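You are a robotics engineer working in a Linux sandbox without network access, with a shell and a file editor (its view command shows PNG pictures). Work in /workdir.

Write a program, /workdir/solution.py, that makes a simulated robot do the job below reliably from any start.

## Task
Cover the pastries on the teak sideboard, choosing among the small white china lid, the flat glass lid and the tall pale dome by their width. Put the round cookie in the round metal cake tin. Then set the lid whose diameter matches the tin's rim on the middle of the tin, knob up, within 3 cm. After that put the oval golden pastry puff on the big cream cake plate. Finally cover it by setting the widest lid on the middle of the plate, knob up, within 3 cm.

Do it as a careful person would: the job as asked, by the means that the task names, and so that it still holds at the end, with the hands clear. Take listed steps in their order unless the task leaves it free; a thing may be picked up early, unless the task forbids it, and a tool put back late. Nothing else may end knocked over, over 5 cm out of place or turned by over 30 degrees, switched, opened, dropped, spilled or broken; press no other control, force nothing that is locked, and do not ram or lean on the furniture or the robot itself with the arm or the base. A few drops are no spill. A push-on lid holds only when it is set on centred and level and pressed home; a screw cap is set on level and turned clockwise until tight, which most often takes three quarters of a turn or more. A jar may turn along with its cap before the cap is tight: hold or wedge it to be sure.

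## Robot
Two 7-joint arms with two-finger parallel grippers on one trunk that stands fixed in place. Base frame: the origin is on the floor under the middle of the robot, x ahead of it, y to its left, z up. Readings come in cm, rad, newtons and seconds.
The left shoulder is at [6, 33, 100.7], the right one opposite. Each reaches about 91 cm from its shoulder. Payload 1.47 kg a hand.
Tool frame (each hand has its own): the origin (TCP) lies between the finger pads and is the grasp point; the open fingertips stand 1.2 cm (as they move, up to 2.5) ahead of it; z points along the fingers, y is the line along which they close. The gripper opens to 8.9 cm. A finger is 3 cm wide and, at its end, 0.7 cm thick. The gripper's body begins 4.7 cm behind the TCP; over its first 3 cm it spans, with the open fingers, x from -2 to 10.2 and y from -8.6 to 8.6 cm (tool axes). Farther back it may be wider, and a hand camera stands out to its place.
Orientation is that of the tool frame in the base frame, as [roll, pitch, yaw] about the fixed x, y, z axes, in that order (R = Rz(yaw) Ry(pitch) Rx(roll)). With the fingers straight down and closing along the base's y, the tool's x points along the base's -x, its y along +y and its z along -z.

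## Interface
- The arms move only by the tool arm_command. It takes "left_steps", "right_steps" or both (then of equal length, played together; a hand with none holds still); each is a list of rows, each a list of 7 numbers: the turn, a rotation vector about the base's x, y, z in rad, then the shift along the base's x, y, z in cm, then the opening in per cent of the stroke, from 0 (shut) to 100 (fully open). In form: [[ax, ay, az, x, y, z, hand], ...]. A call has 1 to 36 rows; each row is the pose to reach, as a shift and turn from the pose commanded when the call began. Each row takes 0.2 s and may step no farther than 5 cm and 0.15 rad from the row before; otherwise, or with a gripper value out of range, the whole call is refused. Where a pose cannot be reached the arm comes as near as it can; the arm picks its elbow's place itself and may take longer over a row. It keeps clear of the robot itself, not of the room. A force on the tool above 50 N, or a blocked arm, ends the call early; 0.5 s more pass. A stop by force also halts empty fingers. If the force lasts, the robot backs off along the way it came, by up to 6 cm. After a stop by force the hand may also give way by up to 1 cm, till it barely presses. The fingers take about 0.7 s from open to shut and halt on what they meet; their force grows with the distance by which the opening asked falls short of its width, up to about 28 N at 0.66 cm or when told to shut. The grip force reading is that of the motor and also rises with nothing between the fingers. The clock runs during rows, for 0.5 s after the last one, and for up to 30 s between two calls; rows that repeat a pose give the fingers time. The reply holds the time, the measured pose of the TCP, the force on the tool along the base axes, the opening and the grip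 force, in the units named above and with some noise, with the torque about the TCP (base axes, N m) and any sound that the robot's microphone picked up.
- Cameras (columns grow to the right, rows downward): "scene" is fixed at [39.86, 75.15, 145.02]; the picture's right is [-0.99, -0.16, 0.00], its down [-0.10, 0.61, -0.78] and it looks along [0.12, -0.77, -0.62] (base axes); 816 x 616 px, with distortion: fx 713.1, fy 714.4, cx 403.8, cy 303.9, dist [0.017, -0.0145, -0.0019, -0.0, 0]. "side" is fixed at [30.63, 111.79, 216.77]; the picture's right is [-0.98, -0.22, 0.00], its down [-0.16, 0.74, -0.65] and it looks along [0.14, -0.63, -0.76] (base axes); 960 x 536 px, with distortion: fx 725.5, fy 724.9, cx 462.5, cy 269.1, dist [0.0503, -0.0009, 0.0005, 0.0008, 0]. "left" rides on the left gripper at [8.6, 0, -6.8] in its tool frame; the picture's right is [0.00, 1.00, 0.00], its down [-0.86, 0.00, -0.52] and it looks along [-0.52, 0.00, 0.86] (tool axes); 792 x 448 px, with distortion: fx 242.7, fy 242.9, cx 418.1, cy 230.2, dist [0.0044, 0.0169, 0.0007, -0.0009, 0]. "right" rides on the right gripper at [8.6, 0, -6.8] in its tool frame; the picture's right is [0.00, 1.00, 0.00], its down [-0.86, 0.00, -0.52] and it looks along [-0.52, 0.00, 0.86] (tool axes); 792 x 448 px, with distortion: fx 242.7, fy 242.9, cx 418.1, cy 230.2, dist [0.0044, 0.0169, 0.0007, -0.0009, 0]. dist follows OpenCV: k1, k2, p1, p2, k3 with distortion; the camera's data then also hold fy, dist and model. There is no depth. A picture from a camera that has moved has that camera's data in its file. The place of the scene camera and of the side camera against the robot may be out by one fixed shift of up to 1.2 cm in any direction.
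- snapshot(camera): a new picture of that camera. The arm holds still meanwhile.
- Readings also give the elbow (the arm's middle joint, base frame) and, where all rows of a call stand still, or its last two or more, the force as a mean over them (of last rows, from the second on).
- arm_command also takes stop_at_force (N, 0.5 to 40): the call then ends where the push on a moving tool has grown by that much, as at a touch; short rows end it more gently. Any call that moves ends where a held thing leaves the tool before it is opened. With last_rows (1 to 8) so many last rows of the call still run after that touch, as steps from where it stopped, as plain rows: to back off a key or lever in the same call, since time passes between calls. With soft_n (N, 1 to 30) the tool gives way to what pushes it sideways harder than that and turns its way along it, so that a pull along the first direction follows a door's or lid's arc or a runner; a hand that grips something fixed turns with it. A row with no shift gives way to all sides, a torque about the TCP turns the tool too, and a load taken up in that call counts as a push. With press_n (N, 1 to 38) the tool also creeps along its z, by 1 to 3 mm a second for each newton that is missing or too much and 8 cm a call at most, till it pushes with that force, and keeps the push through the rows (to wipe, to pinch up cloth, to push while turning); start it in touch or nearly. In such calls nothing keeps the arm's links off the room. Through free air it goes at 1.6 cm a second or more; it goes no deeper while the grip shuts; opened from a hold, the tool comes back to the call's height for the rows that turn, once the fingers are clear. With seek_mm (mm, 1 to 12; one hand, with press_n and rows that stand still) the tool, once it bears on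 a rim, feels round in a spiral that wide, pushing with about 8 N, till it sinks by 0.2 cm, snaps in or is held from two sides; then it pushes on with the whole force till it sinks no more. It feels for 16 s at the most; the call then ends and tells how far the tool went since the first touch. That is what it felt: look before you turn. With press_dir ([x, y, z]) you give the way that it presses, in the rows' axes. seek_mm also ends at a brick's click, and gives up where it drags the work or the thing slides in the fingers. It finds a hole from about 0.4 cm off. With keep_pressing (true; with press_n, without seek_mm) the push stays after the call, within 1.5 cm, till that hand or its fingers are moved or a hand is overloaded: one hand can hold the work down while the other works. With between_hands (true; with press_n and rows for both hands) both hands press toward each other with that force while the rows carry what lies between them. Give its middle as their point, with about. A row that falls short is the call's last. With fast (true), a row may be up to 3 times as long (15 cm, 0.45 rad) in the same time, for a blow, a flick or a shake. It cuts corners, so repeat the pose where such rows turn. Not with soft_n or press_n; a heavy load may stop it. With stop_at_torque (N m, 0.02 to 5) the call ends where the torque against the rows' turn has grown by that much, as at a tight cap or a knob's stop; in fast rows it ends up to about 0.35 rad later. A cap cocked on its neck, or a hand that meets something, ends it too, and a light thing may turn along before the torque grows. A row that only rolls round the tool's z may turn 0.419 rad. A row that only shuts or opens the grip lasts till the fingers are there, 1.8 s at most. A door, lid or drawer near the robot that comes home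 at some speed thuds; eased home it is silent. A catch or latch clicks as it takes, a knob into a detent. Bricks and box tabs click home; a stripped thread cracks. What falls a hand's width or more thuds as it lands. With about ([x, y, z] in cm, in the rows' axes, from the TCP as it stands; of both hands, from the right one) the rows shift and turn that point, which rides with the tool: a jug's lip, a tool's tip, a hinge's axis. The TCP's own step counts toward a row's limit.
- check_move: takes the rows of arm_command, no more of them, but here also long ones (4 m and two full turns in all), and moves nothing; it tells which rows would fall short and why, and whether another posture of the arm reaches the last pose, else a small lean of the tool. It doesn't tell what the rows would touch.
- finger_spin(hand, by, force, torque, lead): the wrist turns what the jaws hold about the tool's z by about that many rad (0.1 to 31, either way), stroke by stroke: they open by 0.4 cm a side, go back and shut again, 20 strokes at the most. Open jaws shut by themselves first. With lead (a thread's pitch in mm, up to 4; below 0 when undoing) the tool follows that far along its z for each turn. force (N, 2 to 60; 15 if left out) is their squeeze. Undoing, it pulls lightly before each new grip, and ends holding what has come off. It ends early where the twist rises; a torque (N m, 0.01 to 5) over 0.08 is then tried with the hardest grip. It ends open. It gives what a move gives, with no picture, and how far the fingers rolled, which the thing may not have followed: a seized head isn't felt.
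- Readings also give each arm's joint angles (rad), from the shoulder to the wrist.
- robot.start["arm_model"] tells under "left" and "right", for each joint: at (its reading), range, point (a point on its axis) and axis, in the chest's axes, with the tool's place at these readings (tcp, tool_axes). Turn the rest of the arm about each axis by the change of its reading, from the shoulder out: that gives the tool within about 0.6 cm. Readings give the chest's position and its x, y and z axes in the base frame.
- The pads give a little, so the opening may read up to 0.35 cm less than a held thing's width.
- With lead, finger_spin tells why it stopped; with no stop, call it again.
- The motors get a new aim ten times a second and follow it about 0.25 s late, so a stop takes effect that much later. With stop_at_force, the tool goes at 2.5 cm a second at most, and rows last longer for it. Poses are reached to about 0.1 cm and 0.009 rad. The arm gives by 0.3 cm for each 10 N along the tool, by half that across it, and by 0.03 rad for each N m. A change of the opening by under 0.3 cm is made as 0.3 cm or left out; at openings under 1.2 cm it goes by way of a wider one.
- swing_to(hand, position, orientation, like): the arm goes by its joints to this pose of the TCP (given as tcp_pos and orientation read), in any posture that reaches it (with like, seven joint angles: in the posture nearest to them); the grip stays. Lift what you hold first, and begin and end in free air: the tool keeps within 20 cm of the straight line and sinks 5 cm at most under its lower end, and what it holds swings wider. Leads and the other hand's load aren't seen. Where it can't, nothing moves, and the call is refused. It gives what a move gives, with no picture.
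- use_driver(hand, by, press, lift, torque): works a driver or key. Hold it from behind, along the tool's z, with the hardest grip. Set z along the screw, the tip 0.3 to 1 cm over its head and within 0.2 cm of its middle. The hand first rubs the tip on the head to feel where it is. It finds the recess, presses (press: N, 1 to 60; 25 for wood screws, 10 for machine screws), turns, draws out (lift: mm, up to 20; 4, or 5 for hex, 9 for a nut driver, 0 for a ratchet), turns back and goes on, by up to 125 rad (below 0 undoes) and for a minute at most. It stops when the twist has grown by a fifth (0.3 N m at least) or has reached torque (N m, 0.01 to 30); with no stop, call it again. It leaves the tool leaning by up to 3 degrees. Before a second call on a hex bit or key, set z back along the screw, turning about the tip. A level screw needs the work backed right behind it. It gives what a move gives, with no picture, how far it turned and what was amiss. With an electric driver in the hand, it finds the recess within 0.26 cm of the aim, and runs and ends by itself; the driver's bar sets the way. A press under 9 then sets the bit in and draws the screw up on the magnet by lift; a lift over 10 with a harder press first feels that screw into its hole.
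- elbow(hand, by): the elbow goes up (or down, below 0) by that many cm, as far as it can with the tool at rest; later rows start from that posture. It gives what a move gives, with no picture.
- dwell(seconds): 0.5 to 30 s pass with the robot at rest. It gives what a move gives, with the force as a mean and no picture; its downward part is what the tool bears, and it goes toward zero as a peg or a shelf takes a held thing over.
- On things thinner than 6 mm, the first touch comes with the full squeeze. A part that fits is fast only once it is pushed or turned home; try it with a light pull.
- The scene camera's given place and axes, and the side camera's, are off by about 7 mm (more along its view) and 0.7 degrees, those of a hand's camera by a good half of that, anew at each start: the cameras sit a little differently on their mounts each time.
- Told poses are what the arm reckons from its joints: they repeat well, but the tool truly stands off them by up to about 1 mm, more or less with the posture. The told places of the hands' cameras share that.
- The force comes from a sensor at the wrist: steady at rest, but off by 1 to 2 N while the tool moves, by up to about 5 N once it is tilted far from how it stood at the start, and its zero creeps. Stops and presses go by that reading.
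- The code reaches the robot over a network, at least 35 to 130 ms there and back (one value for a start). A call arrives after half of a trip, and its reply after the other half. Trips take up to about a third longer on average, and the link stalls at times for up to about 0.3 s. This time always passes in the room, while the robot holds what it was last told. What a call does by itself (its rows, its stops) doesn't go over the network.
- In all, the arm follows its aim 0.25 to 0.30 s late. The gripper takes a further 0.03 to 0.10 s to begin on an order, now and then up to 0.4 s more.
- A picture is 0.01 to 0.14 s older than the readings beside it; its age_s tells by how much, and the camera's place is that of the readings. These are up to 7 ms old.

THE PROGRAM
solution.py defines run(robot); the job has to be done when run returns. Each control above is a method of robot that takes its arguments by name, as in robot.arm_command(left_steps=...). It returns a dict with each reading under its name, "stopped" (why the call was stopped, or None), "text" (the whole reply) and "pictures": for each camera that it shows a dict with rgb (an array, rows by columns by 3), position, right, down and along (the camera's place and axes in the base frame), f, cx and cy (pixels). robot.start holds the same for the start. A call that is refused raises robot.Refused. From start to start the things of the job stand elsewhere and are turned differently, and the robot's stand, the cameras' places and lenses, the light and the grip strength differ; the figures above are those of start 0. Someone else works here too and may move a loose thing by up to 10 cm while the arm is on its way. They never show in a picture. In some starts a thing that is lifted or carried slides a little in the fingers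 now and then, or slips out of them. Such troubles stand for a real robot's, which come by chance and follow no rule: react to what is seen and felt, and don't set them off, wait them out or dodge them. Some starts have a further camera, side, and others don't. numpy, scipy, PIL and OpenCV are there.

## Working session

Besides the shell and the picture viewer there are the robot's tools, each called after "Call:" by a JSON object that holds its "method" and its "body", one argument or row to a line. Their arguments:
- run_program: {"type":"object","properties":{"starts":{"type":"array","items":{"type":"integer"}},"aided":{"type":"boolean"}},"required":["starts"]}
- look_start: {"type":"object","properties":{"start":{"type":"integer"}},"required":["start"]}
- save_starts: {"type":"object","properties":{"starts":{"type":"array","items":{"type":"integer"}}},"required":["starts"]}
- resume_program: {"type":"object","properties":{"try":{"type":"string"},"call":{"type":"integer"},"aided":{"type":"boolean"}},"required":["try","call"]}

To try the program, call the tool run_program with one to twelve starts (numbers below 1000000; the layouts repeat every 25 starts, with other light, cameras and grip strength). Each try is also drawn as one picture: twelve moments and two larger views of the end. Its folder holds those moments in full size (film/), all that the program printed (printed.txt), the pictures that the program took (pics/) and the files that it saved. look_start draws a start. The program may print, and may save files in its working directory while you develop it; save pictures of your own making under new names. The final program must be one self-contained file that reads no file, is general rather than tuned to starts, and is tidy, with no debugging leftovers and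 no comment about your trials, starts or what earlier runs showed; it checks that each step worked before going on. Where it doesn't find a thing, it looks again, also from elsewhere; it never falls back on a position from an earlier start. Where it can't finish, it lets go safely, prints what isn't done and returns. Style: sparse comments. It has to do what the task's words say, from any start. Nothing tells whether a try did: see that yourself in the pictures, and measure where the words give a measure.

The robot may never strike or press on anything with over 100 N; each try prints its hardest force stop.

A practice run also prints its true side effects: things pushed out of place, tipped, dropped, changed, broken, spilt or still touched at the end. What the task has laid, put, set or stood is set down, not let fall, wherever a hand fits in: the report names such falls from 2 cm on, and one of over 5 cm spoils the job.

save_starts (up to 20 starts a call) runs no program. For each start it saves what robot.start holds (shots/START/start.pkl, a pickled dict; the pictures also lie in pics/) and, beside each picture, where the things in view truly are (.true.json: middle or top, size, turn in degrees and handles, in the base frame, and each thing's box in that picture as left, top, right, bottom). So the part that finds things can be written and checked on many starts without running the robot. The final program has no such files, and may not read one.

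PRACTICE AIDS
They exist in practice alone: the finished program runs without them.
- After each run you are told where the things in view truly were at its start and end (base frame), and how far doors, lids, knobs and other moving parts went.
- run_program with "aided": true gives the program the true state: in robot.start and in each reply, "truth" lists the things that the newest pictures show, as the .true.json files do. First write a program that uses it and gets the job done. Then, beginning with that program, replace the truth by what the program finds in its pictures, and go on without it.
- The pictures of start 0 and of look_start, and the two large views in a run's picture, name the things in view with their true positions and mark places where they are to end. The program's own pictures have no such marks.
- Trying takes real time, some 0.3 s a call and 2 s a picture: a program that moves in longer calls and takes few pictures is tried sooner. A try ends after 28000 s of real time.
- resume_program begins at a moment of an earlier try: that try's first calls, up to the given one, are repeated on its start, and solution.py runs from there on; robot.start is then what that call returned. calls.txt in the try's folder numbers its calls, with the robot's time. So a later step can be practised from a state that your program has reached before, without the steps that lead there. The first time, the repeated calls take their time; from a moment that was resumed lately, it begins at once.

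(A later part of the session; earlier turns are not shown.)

```bash
cd /workdir && ls -la . src runs && cat src/a_model.py
```

```text
.:
total 104
drwxr-xr-x  9 agent agent  4096 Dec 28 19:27 .
drwxr-xr-x 22 root  root   4096 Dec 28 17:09 ..
-rw-r--r--  1 agent agent   981 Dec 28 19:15 carve.py
-rw-r--r--  1 agent agent  1050 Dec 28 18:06 chk.py
-rw-r--r--  1 agent agent  4325 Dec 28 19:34 fake.py
-rw-r--r--  1 agent agent  1713 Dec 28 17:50 lib_dev.py
-rw-r--r--  1 agent agent   548 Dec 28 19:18 mont.py
-rw-r--r--  1 agent agent   872 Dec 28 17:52 ov.py
drwxr-xr-x  2 agent agent  4096 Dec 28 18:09 parts
drwxr-xr-x  2 agent agent  4096 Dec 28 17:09 pics
drwxr-xr-x 15 agent agent  4096 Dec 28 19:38 runs
drwxr-xr-x 32 agent agent  4096 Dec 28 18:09 shots
-rw-r--r--  1 agent agent 38408 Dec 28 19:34 solution.py
drwxr-xr-x  2 agent agent  4096 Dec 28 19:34 src
drwxr-xr-x  3 agent agent  4096 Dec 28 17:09 start0
drwxr-xr-x  2 agent agent  4096 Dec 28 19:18 v

runs:
total 60
drwxr-xr-x 15 agent agent 4096 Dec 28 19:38 .
drwxr-xr-x  9 agent agent 4096 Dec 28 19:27 ..
drwxr-xr-x  4 agent agent 4096 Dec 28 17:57 003_start0
drwxr-xr-x  4 agent agent 4096 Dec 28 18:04 004_start0
drwxr-xr-x  4 agent agent 4096 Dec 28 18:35 006_start0
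drwxr-xr-x  4 agent agent 4096 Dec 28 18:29 006_start25
drwxr-xr-x  4 agent agent 4096 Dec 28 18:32 006_start50
drwxr-xr-x  4 agent agent 4096 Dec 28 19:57 007_start27
drwxr-xr-x  4 agent agent 4096 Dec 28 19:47 007_start29
drwxr-xr-x  4 agent agent 4096 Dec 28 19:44 007_start35
drwxr-xr-x  4 agent agent 4096 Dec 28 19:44 007_start37
drwxr-xr-x  4 agent agent 4096 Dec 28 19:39 007_start44
drwxr-xr-x  4 agent agent 4096 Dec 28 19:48 007_start46
drwxr-xr-x  4 agent agent 4096 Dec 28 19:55 007_start47
drwxr-xr-x  4 agent agent 4096 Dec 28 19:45 007_start48

src:
total 60
drwxr-xr-x 2 agent agent  4096 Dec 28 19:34 .
drwxr-xr-x 9 agent agent  4096 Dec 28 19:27 ..
-rw-r--r-- 1 agent agent 12750 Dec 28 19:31 a_model.py
-rw-r--r-- 1 agent agent  3338 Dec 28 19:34 aided.py
-rw-r--r-- 1 agent agent  1391 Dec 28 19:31 aided_tail.py
-rw-r--r-- 1 agent agent  7007 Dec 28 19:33 c_motion.py
-rw-r--r-- 1 agent agent 13328 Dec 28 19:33 d_job.py
-rw-r--r-- 1 agent agent   594 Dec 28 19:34 exp1.py
"""Cookie into the tin, the matching lid on the tin, puff onto the plate, the widest lid over it.

Lengths are in cm, in the base frame. A pose is [x, y, z, roll, tilt, heading]: heading is where the
camera's side of the hand faces, tilt swings the fingers from straight down toward that heading.
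"""
from dataclasses import dataclass

import cv2
import numpy as np
from scipy.spatial.transform import Rotation

HANDS = ("left", "right")
STROKE = 8.88
TOP = 83.0
UP = np.array([0.0, 0, 1, 0, 0, 0])
HOPELESS = 150.0
HOMES = {"left": np.array([27.0, 35, 113]), "right": np.array([27.0, -35, 113])}

# What the arms keep out of, as spans of depth behind the sideboard's front edge, of distance left of
# the oven's side, and of height.
FURNITURE = np.array([
    [37.2, 55, -60, 150, 86, 230],     # blind
    [1, 41, -55, 0, 83, 120],          # oven
    [-2, 3, -55, 6.7, 109, 119],       # its handle and the towel that hangs over it
    [-5, 2.5, -55, 2.7, 103, 119],
    [0.5, 33.5, -55, 2.2, 111, 120.5],
    [12, 33, 77, 90, 83, 95],          # drinking glasses
    [26, 33, 69.5, 77, 83, 95],
    [0, 45, 88, 150, 83, 145],         # covered appliance
])


class Stuck(Exception):
    """A step cannot go on as it was planned."""


@dataclass(eq=False)
class Thing:
    name: str
    colour: str
    rings: tuple            # level circles that outline it: (shift along its length, radius, height)
    radius: float
    height: float           # without the knob
    knob: tuple = None      # radius, top
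    floor: float = None     # of a vessel
    pinch: tuple = None     # half length and half width of the part to hold, its height, lowest fingertip
    at: np.ndarray = None   # middle of its base
    yaw: float = 0.0
    width: float = None     # as measured

    def solids(self):
        x, y, z = self.at
        hollow = 0 if self.floor is None else self.radius - (0.8 if self.height > 3 else 3)
        parts = [[x, y, z + self.height / 2, 0, 0, self.height / 2, self.radius, hollow]]
        if self.knob:
            parts.append([x, y, z + self.knob[1] / 2, 0, 0, self.knob[1] / 2, self.knob[0], 0])
        return parts

    def span(self, heading):
        """Width between fingers that close across this heading."""
        skew = heading - self.yaw
        return 2 * np.hypot(self.pinch[0] * np.sin(skew), self.pinch[1] * np.cos(skew))

    def opening(self, heading):
        return np.minimum(self.span(heading) + (2.4 if self.knob else 1.6), STROKE)


def known_things():
    puff = ((0, 1.9, 1.25), (1.2, 1.72, 1.25), (-1.2, 1.72, 1.25), (2.2, 1.2, 1.25), (-2.2, 1.2, 1.25),
            (1, 1.2, 2.1), (-1, 1.2, 2.1), (1, 1.2, 0.4), (-1, 1.2, 0.4), (0, 0.3, 2.5))
    dome = ((0, 10.15, 0), (0, 10.1, 4), (0, 9.3, 8), (0, 7.5, 10.6))
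    return (
        Thing("cookie", "golden", ((0, 2.45, 0.1), (0, 2.0, 0.9)), 2.5, 0.9, pinch=(2.45, 2.45, 0.28, 0)),
        Thing("puff", "golden", puff, 3.4, 2.5, pinch=(3.4, 1.9, 1.25, 0.2)),
        Thing("tin", "grey", ((0, 8.78, 6),), 9.0, 6, floor=0.3),
        Thing("plate", "pale", ((0, 12.95, 1.7),), 13.0, 1.8, floor=1.1),
        Thing("china lid", "pale", ((0, 4.05, 0.4),), 4.05, 1.5, knob=(0.9, 3), pinch=(0.9, 0.9, 2.5, 1.5)),
        Thing("glass lid", "grey", ((0, 8.9, 0.4),), 8.9, 0.6, knob=(1.75, 4.4), pinch=(1.75, 1.75, 3.85, 2.55)),
        Thing("dome", "pale", dome, 10.3, 10.6, knob=(1.2, 13.1), pinch=(1.2, 1.2, 12.4, 10.95)),
    )


def wrap(angle):
    return (angle + np.pi) % (2 * np.pi) - np.pi


def bundle(*parts):
    return np.stack(np.broadcast_arrays(*parts), -1).astype(float)


def tool_axes(pose):
    (cr, ct, ch), (sr, st, sh) = (np.moveaxis(f(pose[..., 3:]), -1, 0) for f in (np.cos, np.sin))
    x, y, z = bundle(ct * ch, ct * sh, st), bundle(sh, -ch, 0), bundle(st * ch, st * sh, -ct)
    cr, sr = cr[..., None], sr[..., None]
    return np.stack([x, cr * y + sr * z, cr * z - sr * y], -1)


def fingertip(gap):
    """How far the fingertips stand ahead of the TCP."""
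    return np.sqrt(5.5 ** 2 - (gap / 2 - 0.89) ** 2) - 3


def grip_pose(thing, base, roll, tilt, heading, span):
    """Pose that holds a thing, `span` wide, with its base at `base`, in the middle of the slanted pads."""
    pose = bundle(0, 0, 0, roll, tilt, heading)
    x, y, z = np.moveaxis(tool_axes(pose), -1, 0)
    level, lowest = thing.pinch[2:]
    depth, slope = level - lowest, np.tan(np.abs(tilt) + 1e-6)
    from_corner = (np.minimum(depth / slope, 3 / np.cos(tilt) - depth * slope) - depth * slope) / 2
    ahead = np.sign(tilt) * (1.5 * np.cos(tilt) - from_corner)
    rise = 1.5 * np.abs(x[..., 2]) + (span / 2 + 0.7) * np.abs(y[..., 2]) - depth
    tips, across = bundle(ahead * np.cos(heading), ahead * np.sin(heading), rise), bundle(np.sin(heading), -np.cos(heading), 0)
    tips -= across * ((tips * y).sum(-1) / (across * y).sum(-1))[..., None]
    pose[..., :3] = base + [0, 0, level] + tips - z * fingertip(np.asarray(span))[..., None]
    return pose


def backed_off(pose, back, up):
    return pose + up * UP - back * np.concatenate([tool_axes(pose)[..., 2], 0 * pose[..., :3]], -1)


def between(keys, stride, turn):
    """Evenly spaced poses from each key pose [..., key, pose] to the next, without the first."""
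    legs = []
    for a, b in zip(np.moveaxis(keys, -2, 0), np.moveaxis(keys, -2, 0)[1:]):
        shift, swing = np.linalg.norm((b - a)[..., :3], axis=-1), np.linalg.norm((b - a)[..., 3:], axis=-1)
        count = max(1, int(np.ceil(max(shift.max() / stride, swing.max() / turn))))
        legs += [a + (b - a) * step / count for step in range(1, count + 1)]
    return np.stack(legs, -2)


def search(cost, low, high, usual=np.nan, size=128, rounds=4):
    """Minimise a batched cost over a box, sampling first near the usual values and then round the best trials."""
    rng = np.random.default_rng(0)
    low, high = np.array(low, float), np.array(high, float)
    trials = rng.uniform(low, high, (2 * size, len(low)))
    trials += np.nan_to_num(usual - trials) * np.linspace(1, 0, 2 * size)[:, None] ** 0.5
    for shrink in 7 * 1.7 ** np.arange(rounds):
        costs = cost(trials)
        best = trials[np.argsort(costs)[:size // 8]]
        noise = rng.normal(size=(size, len(low))) * (high - low) / shrink * (rng.random((size, len(low))) < 0.6)
        parents = (len(best) * rng.random(size) ** 2).astype(int)
        trials = np.r_[best[:4], np.clip(best[parents] + noise, low, high)]
    return best[0], costs.min()


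class Room:
    """The sideboard's frame. Solids are [x, y, z, half depth, half length, half height, radius, hollow]."""

    def __init__(self, x, y, heading):
        self.corner, self.heading = np.array([x, y, 0.0]), heading
        self.turn = Rotation.from_euler("z", heading).as_matrix()
        middle, half = (FURNITURE[:, 1::2] + FURNITURE[:, ::2]) / 2, (FURNITURE[:, 1::2] - FURNITURE[:, ::2]) / 2
        self.furniture = np.c_[self.to_base(middle), half, np.zeros((len(half), 2))]

    def to_base(self, points):
        return np.asarray(points, float) @ self.turn.T + self.corner

    def from_base(self, points):
        return (points - self.corner) @ self.turn

    def gaps(self, points, solids):
        """Level and upright distances of the points from each solid in turn."""
        u, v, w = np.moveaxis(self.from_base(points), -1, 0).astype(np.float32, order="C")
        for x, y, z, depth, length, height, radius, hollow in np.c_[self.from_base(solids[:, :3]), solids[:, 3:]].tolist():
            if radius:
                away = np.sqrt((u - x) ** 2 + (v - y) ** 2)
                level = np.maximum(away - radius, hollow - away) if hollow else away - radius
            else:
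                level = outside(np.abs(u - x) - depth, np.abs(v - y) - length)
            yield level, np.abs(w - z) - height


def outside(a, b):
    return np.sqrt(np.maximum(a, 0) ** 2 + np.maximum(b, 0) ** 2) + np.minimum(np.maximum(a, b), 0)


class Arm:
    """Kinematics of one arm, for batches of joint angles, and its bulk as spheres."""

    def __init__(self, start, hand):
        model, chest = start["arm_model"][hand], np.array(start["chest axes"]).T
        self.side = 1 if hand == "left" else -1
        self.rest, self.limits = np.array(model["at"]), np.array(model["range"]) + [0.08, -0.08]
        self.limits[3, 1] = 2.6     # the elbow stays a little bent
        self.points = np.array(model["point"]) @ chest.T + start["chest position"]
        self.axes = np.array(model["axis"]) @ chest.T
        self.axes /= np.linalg.norm(self.axes, axis=1, keepdims=True)
        self.tcp = chest @ model["tcp"] + start["chest position"]
        self.tool = Rotation.from_matrix(chest @ np.array(model["tool_axes"]).T).as_matrix()
        self.skews = np.array([np.cross(np.eye(3), axis) for axis in self.axes])

    def forward(self, joints):
        """TCP, tool axes, and a point and the axis of each joint."""
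        angle = (joints - self.rest)[..., None, None]
        turns = np.eye(3) + np.sin(angle) * self.skews + (1 - np.cos(angle)) * (self.skews @ self.skews)
        for j in range(1, 7):
            turns[:, j] = turns[:, j - 1] @ turns[:, j]
        links = np.einsum("njab,jb->nja", turns, np.diff(np.r_[self.points, [self.tcp]], axis=0))
        ends = self.points[0] + np.cumsum(links, 1)
        return ends[:, 6], turns[:, 6] @ self.tool, ends - links, np.einsum("njab,jb->nja", turns, self.axes)

    def follow(self, joints, poses):
        """Track paths [path, step, pose] by least joint motion, as the arm does; gives frames and misses."""
        joints = np.tile(joints, (len(poses), 1))
        frame, frames, misses = self.forward(joints), [], []
        for place, aim in zip(poses[..., :3].swapaxes(0, 1), tool_axes(poses).swapaxes(0, 1)):
            for tries in range(5):
                twist = aim @ frame[1].swapaxes(1, 2)
                error = np.c_[place - frame[0], 12.5 * (twist - twist.swapaxes(1, 2))[:, [2, 0, 1], [1, 2, 0]]]
                miss = np.linalg.norm(error, axis=1)
                busy = (miss > 0.05) & (miss < (np.inf if tries < 2 else 3))
                if tries == 4 or not busy.any():
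                    break
                tcp, _, points, axes = (part[busy] for part in frame)
                jacobian = np.concatenate([np.cross(axes, tcp[:, None] - points), 25 * axes], 2)
                normal = jacobian.swapaxes(1, 2) @ jacobian + 0.5 * np.eye(6)
                change = (jacobian @ np.linalg.solve(normal, error[busy, :, None]))[..., 0]
                change /= np.maximum(1, np.abs(change).max(1, keepdims=True) / 0.4)
                joints[busy] = np.clip(joints[busy] + change, *self.limits.T)
                for part, new in zip(frame, self.forward(joints[busy])):
                    part[busy] = new
            frames.append([part.copy() for part in frame])
            misses.append(miss)
        return [np.stack(part, 1) for part in zip(*frames)], np.stack(misses, 1)

    def spheres(self, frame, gap):
        """Middles [..., sphere, xyz] and radii of spheres that cover the fingers, hand and links."""
        tcp, tool, points, axes = frame
        half, tip = np.asarray(gap, float) / 2, fingertip(gap)
        hand = [(x, side * y, z, r) for side in (-1, 1) for x, y, z, r in (
            (0.85, half + 0.3, tip - 0.65, 0.65), (-0.85, half + 0.3, tip - 0.65, 0.65),
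            (0.6, half + 0.5, tip - 2.3, 0.9), (-0.6, half + 0.5, tip - 2.3, 0.9), (0, half + 0.9, tip - 4, 1.4),
            (0, half + 2.5, tip - 6.1, 1.7), (0, half / 2 + 3, tip / 2 - 7.5, 1.6), (0, 3, -7.8, 2.6),
            (0, 2, -10.5, 3.7), (-4.6, 1.2, -10.5, 1.9))]
        hand += [(8.9, 0, -7.5, 2), (6, 0, -9.3, 1.2), (-3.6, 0, -13, 2.8)]
        hand += [(0, 0, -back, 4.3) for back in (14, 18, 22, 26)]
        local = np.stack([bundle(x, y, z + 0 * half) for x, y, z, _ in hand], -2)
        elbow, fore, wrist = points[..., 3, :], points[..., 4, :], points[..., 5, :]
        along = axes[..., 4, :] * np.sign(((elbow - fore) * axes[..., 4, :]).sum(-1, keepdims=True))
        bulge = 7 * self.side * axes[..., 5, :]
        links = [(wrist + share * bulge, 4.7) for share in (-0.4, 0.3, 1)]
        links += [(fore + back * along + share * bulge, 4.7) for back, share in
                  ((5, 0.95), (10, 0.6), (14, 0.25), (18, 0), (23, 0), (28, 0))]
        links += [(elbow + shift * axes[..., 3, :], 6) for shift in (-6, 0, 6)]
        links += [(points[..., 0, :] * (1 - share) + points[..., 2, :] * share, 6) for share in (0, 0.35, 0.7)]
        middles = np.concatenate([tcp[..., None, :] + local @ tool.swapaxes(-1, -2),
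                                  np.stack([middle for middle, _ in links], -2)], -2)
        return middles, np.array([part[-1] for part in hand + links])
```

```bash
cd /workdir && cat src/c_motion.py src/d_job.py
```

```text
class Body:
    """The robot's readings, and moves that keep clear of the room."""

    def __init__(self, robot):
        self.robot, self.reading = robot, robot.start
        self.arms = {hand: Arm(robot.start, hand) for hand in HANDS}
        self.asked = {hand: min(self.gap(hand), STROKE) for hand in HANDS}
        self.things = known_things()
        self.room, self.hand = None, "left"

    def gap(self, hand):
        return self.reading[hand + "_finger_gap"]

    def joints(self, hand):
        return np.array(self.reading[hand + "_joint angles"])

    def bearing(self, hand, point):
        """Direction of a point from the shoulder: the heading at which the wrist is in mid range."""
        x, y = point[:2] - self.arms[hand].points[0, :2]
        return np.arctan2(y, x)

    def pose(self, hand):
        """The measured pose, its heading counted the way round that the wrist is wound."""
        tcp, (roll, pitch, yaw) = np.array(self.reading[hand + "_tcp_pos"]), self.reading[hand + "_orientation"]
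        wound = self.bearing(hand, tcp) + self.arms[hand].side * self.joints(hand)[6]
        return np.array([*tcp, wrap(roll - np.pi), -pitch, wound + wrap(yaw - wound)])

    def bulk(self, hand):
        middles, radii = self.arms[hand].spheres(self.arms[hand].forward(self.joints(hand)[None]), self.gap(hand))
        return middles[0], radii

    def solids(self, but=None):
        parts = [part for thing in self.things if thing.at is not None and thing is not but for part in thing.solids()]
        return np.r_[self.room.furniture, np.reshape(parts, (-1, 8))]

    def parked(self, hand):
        """Solids that stand for an arm when it is parked."""
        x, y, _ = HOMES[hand]
        return np.array([[x, y, 126, 0, 0, 16, 8, 0], [5, 1.1 * y, 118, 0, 0, 24, 14, 0]])

    def send(self, hand, rows, **guard):
        opening = 100 * self.asked[hand] / STROKE
        self.reading = self.robot.arm_command(**{hand + "_steps": [[*map(float, row), opening] for row in rows]}, **guard)
        return self.reading["stopped"]

    def set_gap(self, hand, gap):
        self.asked[hand] = float(np.clip(gap, 0, STROKE))
        self.send(hand, np.zeros((2, 6)))

    def move(self, hand, keys, stride=3.5, **guard):
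        """Go through the key poses; gives the reason if the arm stopped early."""
        here = self.pose(hand)
        poses = between(np.vstack([here, keys]), stride, 0.13)
        for part in np.array_split(poses, -(-len(poses) // 22)):
            turns = Rotation.from_matrix(tool_axes(part) @ tool_axes(here).T).as_rotvec()
            stopped = self.send(hand, np.c_[turns, part[:, :3] - here[:3]], **guard)
            here = self.pose(hand)
            if stopped:
                return stopped
            if np.abs((here - part[-1]) * [1, 1, 1, 10, 10, 10]).max() > 0.8:
                return "the arm fell short"
        return None

    def go(self, hand, keys, **how):
        stopped = self.move(hand, keys, **how)
        if stopped:
            raise Stuck(stopped)

    def strain(self, hand, keys, gap, solids, lead_in=False):
        """Cost of leading the hand through key poses [path, key, pose]: closeness to solids and lack of reach."""
        arm, keys = self.arms[hand], np.concatenate([np.tile(self.pose(hand), (len(keys), 1, 1)), keys], 1)
        skip = between(keys[:, :2], 9, 0.5).shape[1] - 1 if lead_in else 0
        frames, misses = arm.follow(self.joints(hand), between(keys, 9, 0.5))
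        middles, radii = arm.spheres([part[:, skip:] for part in frames], np.reshape(gap, (-1, 1)))
        clear = np.stack([(outside(*gaps) - radii.astype(np.float32)).min(-1) for gaps in self.room.gaps(middles, solids)], -1)
        close = np.maximum(0, 3.5 - clear) ** 2
        return (close.max(1).sum(1) + 2 * close.mean(1).sum(1) + 200 * np.maximum(0, -clear.min((1, 2)))
                + 400 * np.maximum(0, misses[:, skip:].max(1) - 0.1) + 3 * misses.max(1))

    def travel(self, hand, goal, but=None):
        """Take the empty hand to a pose by the clearest way with two turning points."""
        here, (middles, radii) = self.pose(hand), self.bulk(other(hand))
        keep = radii > 1.9
        solids = np.r_[self.solids(but), np.c_[middles, 0 * middles[:, :2], radii + 1, radii + 1, 0 * radii][keep][::2]]

        def keys(trials):
            shares = np.array([[1 / 3], [2 / 3]])
            vias = here + shares * (goal - here) + trials.reshape(-1, 2, 6)
            vias[..., 2] = np.maximum(vias[..., 2], TOP + 10)
            return np.concatenate([vias, np.tile(goal, (len(trials), 1, 1))], 1)

        def cost(trials):
            legs = np.diff(keys(trials), axis=1, prepend=np.tile(here, (len(trials), 1, 1)))
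            rows = np.maximum(np.linalg.norm(legs[..., :3], axis=-1) / 3.5, np.linalg.norm(legs[..., 3:], axis=-1) / 0.13)
            return self.strain(hand, keys(trials), self.gap(hand), solids) + 0.3 * rows.sum(1)

        reach = np.tile([14, 14, 12, 0.1, 0.5, 0.6], 2)
        best, value = search(cost, -reach, reach, usual=0, size=64)
        if value > 2 * HOPELESS:
            raise Stuck(f"no clear way for the {hand} hand")
        self.go(hand, keys(best[None])[0])

    def park(self, hand):
        """Draw a hand back beside its shoulder, out of the other's way."""
        home, here = HOMES[hand], self.pose(hand)
        if np.linalg.norm(here[:3] - home) < 12:
            return

        def cost(trials):
            effort = np.linalg.norm(trials[:, :3] - home, axis=1) + 3 * np.abs(trials[:, 3:] - here[3:]).sum(1)
            return self.strain(hand, trials[:, None], self.gap(hand), self.solids(), lead_in=True) + effort

        self.travel(hand, search(cost, [*home - 6, 0, -0.2, -2.8], [*home + 6, 0, 0.5, 2.8], size=48)[0])

    def take_up(self, hand):
        self.park(other(hand))
        self.hand = hand

    def watch(self, point, height):
        """Bring a hand camera to look down on a point from about this height, its picture lying along the sideboard."""
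        def cost(hand, trials):
            tool, solids = tool_axes(trials), np.r_[self.solids(), self.parked(other(hand))]
            ray = point - trials[:, :3] - tool @ [8.6, 0, -6.8]
            aim = (ray * (tool @ [-0.28, 0, 0.96])).sum(1) / np.linalg.norm(ray, axis=1)
            view = 600 * (1 - aim) + 25 * (ray[:, :2] ** 2).sum(1) / height ** 2 + 0.2 * (ray[:, 2] + height) ** 2
            return (self.strain(hand, trials[:, None], self.gap(hand), solids, lead_in=True) + view
                    + 12 * (trials[:, 5] - self.room.heading) ** 2)

        low, high = [*point + [-35, -25, height - 22], 0, 0, -2.5], [*point + [5, 25, height], 0, 0.9, 2.5]
        plans = {hand: search(lambda trials: cost(hand, trials), low, high, size=64, rounds=6) for hand in HANDS}
        hand = min(HANDS, key=lambda hand: plans[hand][1] + 25 * (hand != self.hand))
        self.take_up(hand)
        self.travel(hand, plans[hand][0])


def other(hand):
    return HANDS[hand == "left"]


@dataclass
class Grip:
    hand: str
    thing: Thing
    heading: float
    tilt: float
    roll: float
    swing: float        # turn between taking and setting down
    short: float        # how far short of the middle it is set down, to spare reach
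    aside: np.ndarray   # shift of the hover pose

    def __post_init__(self):
        self.span = self.thing.span(self.heading)

    def pose(self, base, swung=False):
        return grip_pose(self.thing, base, self.roll, self.tilt, self.heading + swung * self.swing, self.span)

    def hover(self):
        return backed_off(self.pose(self.thing.at), 6, 4) + self.aside


class Job(Sight):
    def seat(self, thing, vessel):
        """Where the thing's base lies once it is in or on the middle of the vessel."""
        return vessel.at + [0, 0, vessel.floor if thing.radius < vessel.radius - 1.5 else vessel.height]

    def in_place(self, thing, vessel):
        if thing.at is None or vessel.at is None:
            return False
        off = thing.at - self.seat(thing, vessel)
        room = 2.0 if thing.knob else vessel.radius - thing.radius if vessel.height > 3 else 4.0
        return np.hypot(*off[:2]) < room and abs(off[2]) < 1

    def way_out(self, thing, goal):
        """Places for the thing's base: eased up, drawn out from what hems it in, raised, and over the goal."""
        solids, low = self.solids(thing), thing.at[2] + 2.15
        fixed = np.arange(len(solids)) < len(FURNITURE)
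        bottoms, tops = solids[:, 2] - solids[:, 5], solids[:, 2] + solids[:, 5]
        beside = (tops > low - 0.2) & (bottoms < low + thing.height)
        above = fixed & (bottoms < low + thing.height + 10)

        def places(trials):
            stops = np.stack([0 * trials[:, :2], trials[:, :2], trials[:, 2:], 0 * trials[:, :2] + (goal - thing.at)[:2]], 1)
            stops = np.concatenate([stops, 0 * stops[..., :1]], -1) + thing.at
            shares = np.linspace(0, 1, 11)[1:, None]
            points = stops[:, :-1, None] + np.diff(stops, axis=1)[:, :, None] * shares
            gaps = np.stack([level for level, _ in self.room.gaps(points, solids)], -1) - thing.radius
            under = np.where((gaps[:, 2].min(1) < 1.5) & ~fixed, tops, 0).max(1)
            return stops, gaps, np.maximum(np.maximum(under, goal[2] + 1) + 1.4, low)

        def cost(trials):
            stops, gaps, height = places(trials)
            close = np.maximum(0, 2.5 - gaps) ** 2 + 10 * np.maximum(0, 0.5 - gaps)
            tight = close[:, :2][..., beside].reshape(len(trials), 20, -1)
            cramped = (np.maximum(0, [[6], [14]] - (gaps[:, :2, -1][..., above] + thing.radius)) * [[0.6], [0.25]]) ** 2
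            return ((tight.max(1) + tight.mean(1)).sum(1) + 3 * close[:, 1, -1][:, above].sum(1) + cramped.sum((1, 2))
                    + close[:, 2][..., above].max(1).sum(1) + 0.3 * height
                    + 0.15 * np.linalg.norm(np.diff(stops[:, :3], axis=1), axis=-1).sum(1))

        best, _ = search(cost, [-5, -5, -18, -18], [5, 5, 18, 18], usual=0, size=256, rounds=6)
        (stops,), (gaps,), (height,) = places(best[None])
        overhung = gaps[:2][..., above & ~beside].min(initial=9) < 1.5
        path = stops[[0, 1, 2, 2, 3]]
        path[:, 2] = [low - 1.1, low, low if overhung else height, height, height]
        return path

    def shortfall(self, grip, goal):
        toward = (self.arms[grip.hand].points[0] - goal) * [1, 1, 0]
        return np.multiply.outer(grip.short, toward / np.linalg.norm(toward))

    def setting_poses(self, grip, goal, height):
        """Over the goal, on it, and drawn back from it."""
        place = goal + self.shortfall(grip, goal)
        down = grip.pose(place, True)
        return [down + (height - goal[2]) * UP, down, backed_off(down, 5, 5)]

    def plan_grip(self, hand, thing, goal, path, size):
        """The best way for this hand to take the thing and to set it down, with its cost."""
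        solids = np.r_[self.solids(thing), self.parked(other(hand))]
        easy, here = self.bearing(hand, thing.at), self.pose(hand)
        tilts, roll, liking = ((0, 1.35), 0, 0.8) if thing.knob else ((-0.65, 1.0), 0.25, 0)
        if thing.height < 1 and not thing.knob:
            tilts, roll = (-0.5, 0.5), 0

        def grips(trials):
            return Grip(hand, thing, *trials.T[:5], bundle(*trials.T[5:], 0, 0, 0, 0))

        def cost(trials):
            grip = grips(trials)
            keys = [grip.hover(), *(grip.pose(place) for place in (thing.at, *path[1:4]))]
            keys += self.setting_poses(grip, goal, path[4, 2])
            length, width = thing.pinch[:2]
            slant = (length ** 2 - width ** 2) * np.sin(2 * (grip.heading - thing.yaw)) * 2 / grip.span ** 2
            unease = ((8 if thing.knob else 20 if roll else 200) * (grip.tilt - liking) ** 2 + 120 * grip.roll ** 2 + np.abs(grip.swing)
                      + 6 * grip.short ** 2 + 0.15 * (grip.aside ** 2).sum(-1) + np.abs(grip.heading - here[5])
                      + 100 * slant ** 2 + 3 * (grip.span - 2 * width))
            return self.strain(hand, np.stack(keys, 1), thing.opening(grip.heading), solids, lead_in=True) + unease

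        best, value = search(cost, [easy - 3, tilts[0], -roll, -1.7, 0, -5, -5],
                             [easy + 3, tilts[1], roll, 1.7, 1.2 if thing.knob else 2.5, 5, 5],
                             [easy if thing.knob else np.nan, np.nan, np.nan, self.bearing(hand, goal) - easy, 0, 0, 0], size, rounds=6)
        return grips(best), value

    def choose_grip(self, thing, goal, path):
        """Plan for the hand at work; search harder, and for the other hand, while no good plan is found."""
        plans = []
        for hand, size, good in ((self.hand, 96, 25), (other(self.hand), 96, 40), (self.hand, 400, 60), (other(self.hand), 400, 0)):
            grip, value = self.plan_grip(hand, thing, goal, path, size)
            plans.append((value + 12 * (hand != self.hand) + 20 * self.mishaps.count((hand, thing)), value, grip))
            rank, value, grip = min(plans, key=lambda plan: plan[0])
            if rank < good:
                break
        if value > HOPELESS:
            raise Stuck(f"the {thing.name} is out of reach")
        return grip

    def approach(self, grip):
        """Bring the open fingers round the thing, looking at each stage; False if it has moved away."""
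        hand, thing = grip.hand, grip.thing
        yaw = thing.yaw
        self.take_up(hand)
        self.asked[hand] = float(thing.opening(grip.heading))
        self.travel(hand, grip.hover())
        for stage, leeway in enumerate((2.5, 1.5, 0.9)):
            before = thing.at.copy()
            seen = self.look([hand], [thing])
            turned = abs(wrap(2 * (thing.yaw - yaw))) / 2
            if stage < 2 and not seen:
                thing.at = None
            if thing.at is None or np.linalg.norm(thing.at - before) > leeway or turned > 0.3:
                break
            if stage == 0:
                self.go(hand, backed_off(grip.pose(thing.at), 2, 1))
            elif stage == 2:
                thing.at = before
                return True
            elif not self.settle(grip):
                break
        if stage:
            self.go(hand, backed_off(self.pose(hand), 4, 4))
        return False

    def settle(self, grip):
        """Lower the fingers round the thing; for a flat one, down to what it lies on."""
        hand, thing = grip.hand, grip.thing
        pose = grip.pose(thing.at)
        here = self.pose(hand)
        keys = [backed_off(pose, 2, 1)] if np.linalg.norm((here - backed_off(pose, 2, 1))[:3]) > 0.3 else []
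        if thing.pinch[3] > 0:
            self.move(hand, keys + [pose], stride=0.5, stop_at_force=5)
            return np.linalg.norm((self.pose(hand) - pose)[:3]) < 0.4
        growth = fingertip(grip.span) - fingertip(self.gap(hand))
        self.move(hand, keys + [pose + 0.8 * UP], stride=0.5, stop_at_force=5)
        self.move(hand, pose - 0.7 * UP, stride=0.2, stop_at_force=3)
        touch = self.pose(hand)
        if touch[2] > pose[2] - growth + 0.45:
            return False
        self.go(hand, touch + growth * UP)
        return True

    def holds(self, grip):
        width = 2 * grip.thing.pinch[1]
        return 0.6 * width < self.gap(grip.hand) < grip.span + 0.8 and self.reading[grip.hand + "_finger_force"] > 2

    def close_on(self, grip):
        self.set_gap(grip.hand, 0)

    def carry(self, grip, keys, stride):
        stopped = self.move(grip.hand, keys, stride=stride)
        if not self.holds(grip):
            raise Stuck(f"the {grip.thing.name} slipped out")
        if stopped:
            raise Stuck(stopped)

    def aim(self, grip, goal, height):
        """Choose anew how to turn the held thing on its way to a goal that has moved."""
        here = self.pose(grip.hand)
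        grip.heading, solids = here[5], self.solids(grip.thing)

        def cost(trials):
            grip.swing, grip.short = trials.T
            keys = np.stack(self.setting_poses(grip, goal, height), 1)
            return self.strain(grip.hand, keys, grip.span + 1, solids) + np.abs(grip.swing) + 6 * grip.short ** 2

        (grip.swing, grip.short), value = search(cost, [-1.7, 0], [1.7, 1.2 if grip.thing.knob else 2.5], size=32)
        if value > HOPELESS:
            raise Stuck(f"the place for the {grip.thing.name} is out of reach")

    def deliver(self, grip, vessel, path):
        hand, thing, height = grip.hand, grip.thing, path[4, 2]
        self.carry(grip, [grip.pose(place) for place in path[:4]], 1.5)
        goal = self.seat(thing, vessel)
        for arrived in (False, True, True, True):
            self.look(self.cameras(), [vessel], held=grip)
            moved = np.linalg.norm(self.seat(thing, vessel) - goal)
            if arrived and moved < 0.8:
                break
            goal = self.seat(thing, vessel)
            if moved > 1.5:
                self.aim(grip, goal, height)
            self.carry(grip, self.setting_poses(grip, goal, height)[0], 2.5)
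        down = self.setting_poses(grip, goal, height)[1]
        self.carry(grip, down + 1.8 * UP, 2.5)
        self.lower(grip, down[2] - 1, down[2] + 0.6)
        self.release(grip)

    def lower(self, grip, lowest, expected):
        """Go down until the held thing is borne; a touch well above the expected height is tried again."""
        force = 4.5 if grip.thing.knob else 2.5
        for push in (force, force + 2):
            pose = self.pose(grip.hand)
            self.move(grip.hand, pose + (lowest - pose[2]) * UP, stride=0.3, stop_at_force=push)
            if self.pose(grip.hand)[2] < expected or not self.holds(grip):
                break

    def release(self, grip):
        hand, thing = grip.hand, grip.thing
        thing.at = self.held_at(grip)
        self.set_gap(hand, max(self.gap(hand), 2 * thing.pinch[1]) + (2.0 if thing.knob else 1.0))
        self.held = None
        pose = self.pose(hand)
        self.go(hand, [backed_off(pose, 2, 1), backed_off(pose, 5, 5)])

    def held_at(self, grip):
        pose = self.pose(grip.hand)
        return pose[:3] - grip_pose(grip.thing, np.zeros(3), *pose[3:], grip.span)[:3]

    def let_go(self):
        """After a mishap: set down what is still held, and draw the hand back."""
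        grip = self.held
        if grip:
            if self.holds(grip):
                floor = self.pose(grip.hand)[2] - (self.held_at(grip)[2] - TOP)
                self.lower(grip, floor - 1, np.inf)
            self.release(grip)

    def bring(self, thing, vessel):
        """Put the thing in or on the vessel, and see that it is there."""
        for _ in range(8):
            try:
                for item in (thing, vessel):
                    if item.at is None:
                        self.seek(item)
                if self.in_place(thing, vessel):
                    return
                goal = self.seat(thing, vessel)
                path = self.way_out(thing, goal)
                grip = self.choose_grip(thing, goal, path)
                if not self.approach(grip):
                    continue
                path = self.way_out(thing, goal)
                self.held = grip
                self.close_on(grip)
                if not self.holds(grip):
                    raise Stuck(f"the fingers missed the {thing.name}")
                self.deliver(grip, vessel, path)
            except Stuck as trouble:
                print(f"Trying again: {trouble}")
                self.mishaps.append((self.hand, thing))
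                self.let_go()
            if thing.at is not None and not self.look([self.hand], [thing]):
                thing.at = None
        raise Stuck(f"the {thing.name} could not be brought to the {vessel.name}")

    def do(self):
        self.held, self.mishaps = None, []
        self.survey()
        cookie, puff, tin, plate, *lids = self.things
        lids = [lid for lid in lids if lid.width]
        fitting, widest = min(lids, key=lambda lid: abs(lid.width - tin.width)), max(lids, key=lambda lid: lid.width)
        self.steps = [(cookie, tin), (fitting, tin), (puff, plate), (widest, plate)]
        for thing, vessel in self.steps:
            self.bring(thing, vessel)


def run(robot):
    job = Job(robot)
    job.do()
```

```bash
cd /workdir && cat src/aided.py src/aided_tail.py src/exp1.py lib_dev.py mont.py; nproc; free -g
```

```text
import pickle, time, builtins
def print(*a):
    builtins.print(*a, file=open("trace.txt", "a"))
    if FAKE or str(a[0])[:4] in ("Tryi", "Not ", "STUC"): builtins.print(*a)
FAKE = "FAKE" in globals()
np.set_printoptions(precision=2, suppress=True, linewidth=200)
TRUE = {"cookie": "cashew cookie", "puff": "curry puff", "tin": "round cake tin", "plate": "cake plate", "glass lid": "glass pot lid", "dome": "cake dome"}


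class Sight(Body):
    log, truth, sends = [], {}, []

    def cameras(self):
        return list(self.robot.start["pictures"])

    def note(self, reply):
        for t in reply.get("truth") or []:
            old = self.truth.get(t["name"])
            if old and np.linalg.norm(np.subtract(old["centre"], t["centre"])) > 0.25 and not (self.held and TRUE[self.held.thing.name] == t["name"]):
                print("   MOVED", t["name"], np.array(old["centre"]), "->", np.array(t["centre"]), "yaw", t.get("yaw"), "tilt", t.get("tilt"))
            self.truth[t["name"]] = t

    def use(self, things):
        for thing in things:
            t = self.truth.get(TRUE.get(thing.name))
            if t:
                thing.at, thing.yaw, thing.width = np.array([*t["centre"][:2], t["foot_top_z"][0]]), np.radians(t["yaw"]) * (thing.name == "puff"), np.mean(t["size"][:2])

    def record(self, cam, pic, things, held):
        self.log.append(dict(cam=cam, pic={k: v for k, v in pic.items() if k != "rgb"}, things=[t.name for t in things], held=held and held.thing.name,
                             reading={k: v for k, v in self.reading.items() if k not in ("pictures", "truth")}, truth=dict(self.truth)))
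        pickle.dump(self.log, open("log.pkl", "wb"))

    def look(self, cameras, things, held=None):
        for cam in cameras:
            reply = self.robot.snapshot(camera=cam)
            self.note(reply)
            self.record(cam, reply["pictures"][cam], things, held)
        self.use(things)
        return True

    def seek(self, thing):
        self.look(self.cameras(), [thing])

    def survey(self):
        self.note(self.robot.start)
        for cam, pic in self.robot.start["pictures"].items():
            self.record(cam, pic, self.things, None)
        self.use(self.things)
        p = self.truth["cake plate"]
        a = np.radians(p["yaw"] + 90)
        self.room = Room(*(np.array(p["centre"]) + Rotation.from_euler("z", a).apply([45.5 - 63, -30.7 - 25, 0]))[:2], a)
        middle = (self.things[2].at + self.things[3].at) / 2
        self.hand = min(HANDS, key=lambda hand: np.linalg.norm(middle - self.arms[hand].points[0]))
        self.watch(self.room.to_base([19, 35, TOP]), 38)
        self.look([self.hand, "scene"], self.things)

    def send(self, hand, rows, **guard):
        before = self.reading
        stopped = super().send(hand, rows, **guard)
        self.sends.append(dict(hand=hand, rows=np.array(rows), q0=before[hand + "_joint angles"], reading={k: v for k, v in self.reading.items() if k not in ("pictures", "truth")}))
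        pickle.dump(self.sends, open("sends.pkl", "wb"))
        r = self.reading
        p = self.pose(hand)
        print(f"{r['time']:.1f} {hand[0]} n{len(rows)} {p[:3]} {np.degrees(p[3:]).round()} F{r[hand + '_force']} gap {r[hand + '_finger_gap']} {r[hand + '_finger_force']}N {(stopped or '')[8:130]}")
        return stopped


_plan = Job.plan_grip
def plan_grip(self, hand, thing, goal, path, size):
    t0 = time.process_time(); g, v = _plan(self, hand, thing, goal, path, size)
    print(f"PLAN {thing.name} {hand} cost {v:.1f} hd {np.degrees(g.heading):.0f} tilt {np.degrees(g.tilt):.0f} roll {np.degrees(g.roll):.0f} swing {np.degrees(g.swing):.0f} short {g.short:.1f} aside {g.aside[:2]} span {g.span:.1f} skew {np.degrees(wrap(2 * (g.heading - thing.yaw)) / 2):.0f} V {(path[1:3, :2] - thing.at[:2]).ravel().round(1)} H {path[4, 2]:.1f} cpu {time.process_time() - t0:.2f}")
    if v > 40:
        keys = np.stack([self.pose(hand), g.hover(), *(g.pose(p) for p in (thing.at, *path[1:4])), *self.setting_poses(g, goal, path[4, 2])])[None]
        arm = self.arms[hand]; skip = between(keys[:, :2], 9, .5).shape[1] - 1; P = between(keys, 9, .5)
        fr, miss = arm.follow(self.joints(hand), P); mid, rad = arm.spheres([f[:, skip:] for f in fr], np.reshape(thing.opening(g.heading), (1, 1))); out = []
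        for i, gp in enumerate(self.room.gaps(mid, self.solids(thing))):
            c = (outside(*gp) - rad)[0]; k = np.unravel_index(c.argmin(), c.shape)
            if c.min() < 1.5: out.append(f"s{i}:{c.min():.1f}@{k[0]}/b{k[1]}")
        print("PLAN    binds", *out, "miss", miss[0, skip:].max().round(2), "@", miss[0, skip:].argmax(), "of", P.shape[1] - skip)
    return g, v
Job.plan_grip = plan_grip


def close_on(self, grip):
    if not grip.thing.knob and int(self.robot.start["left_tcp_pos"][0] * 100) % 2:
        gap = grip.span + 0.35
        while self.reading[grip.hand + "_finger_force"] < 6 and gap > 2:
            self.set_gap(grip.hand, gap)
            gap -= 0.31
    else:
        self.set_gap(grip.hand, 0)
Job.close_on = close_on


def run(robot):
    job = Job(robot)
    try:
        job.do()
    except Stuck as e:
        print("STUCK", e)
    job.look(job.cameras(), job.things)
    job.watch(job.room.to_base([19, 40, TOP]), 38)
    job.look(job.cameras(), job.things)
import pickle, json, glob, numpy as np, cv2
def load(s):
    st=pickle.load(open(f'/workdir/shots/{s}/start.pkl','rb'))
    th={}
    for f in glob.glob(f'/workdir/shots/{s}/pics/*.true.json'):
        for t in json.load(open(f))['things']: th[t['name']]=t
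    return st,th
np.set_printoptions(precision=2,suppress=True,linewidth=160)
def Kd(p): return np.array([[p['f'],0,p['cx']],[0,p.get('fy',p['f']),p['cy']],[0,0,1.]]),np.array(p.get('dist',[0]*5),float)
def Rc(p): return np.array([p['right'],p['down'],p['along']],float)
def proj(p,X):
    X=np.atleast_2d(X).astype(float); K,d=Kd(p)
    return cv2.projectPoints((X-p['position'])@Rc(p).T,np.zeros(3),np.zeros(3),K,d)[0][:,0]
def rays(p,uv):
    K,d=Kd(p); n=cv2.undistortPoints(np.atleast_2d(uv).astype(float)[:,None],K,d)[:,0]
    r=np.c_[n,np.ones(len(n))]@Rc(p); return r/np.linalg.norm(r,axis=1)[:,None]
def onz(p,uv,z):
    r=rays(p,uv); o=np.array(p['position']); return o+r*((z-o[2])/r[:,2])[:,None]
def toS(th):
    "base -> frame of layout 0"
    a=np.radians(-90-th['cake plate']['yaw']); R=np.array([[np.cos(a),-np.sin(a),0],[np.sin(a),np.cos(a),0],[0,0,1]])
    t=np.array([63,25,83.9])-R@th['cake plate']['centre']; return R,t
def camS(p,th):
    R,t=toS(th); q=dict(p); q['position']=R@p['position']+t
    for k in ('right','down','along'): q[k]=R@p[k]
    return q
def tri(obs):
    A=np.zeros((3,3));b=np.zeros(3)
    for p,uv in obs:
        r=rays(p,uv)[0]; M=np.eye(3)-np.outer(r,r); A+=M; b+=M@p['position']
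    return np.linalg.solve(A,b)
def loadpic(f):
    p=json.load(open(f.replace('.png','.json')))
    for k in ('position','right','down','along'): p[k]=np.array(p[k],float)
    p['rgb']=cv2.imread(f)[:,:,::-1].copy(); return p
import sys,cv2,numpy as np
out=sys.argv[1]; cols=int(sys.argv[2]); sc=float(sys.argv[3]); fs=sys.argv[4:]
ims=[cv2.imread(f) for f in fs]; 
ims=[cv2.resize(i,None,fx=sc,fy=sc,interpolation=cv2.INTER_AREA) for i in ims]
H=max(i.shape[0] for i in ims); W=max(i.shape[1] for i in ims)
rows=(len(ims)+cols-1)//cols; o=np.zeros((rows*H,cols*W,3),np.uint8)
for k,(i,f) in enumerate(zip(ims,fs)):
    cv2.putText(i,'/'.join(f.split('/')[-3::2]),(3,12),0,.4,(0,255,0),1); o[k//cols*H:k//cols*H+i.shape[0],k%cols*W:k%cols*W+i.shape[1]]=i
cv2.imwrite(out,o)
2
               total        used        free      shared  buff/cache   available
Mem:               3           0           3           0           0           3
Swap:              0           0           0
```

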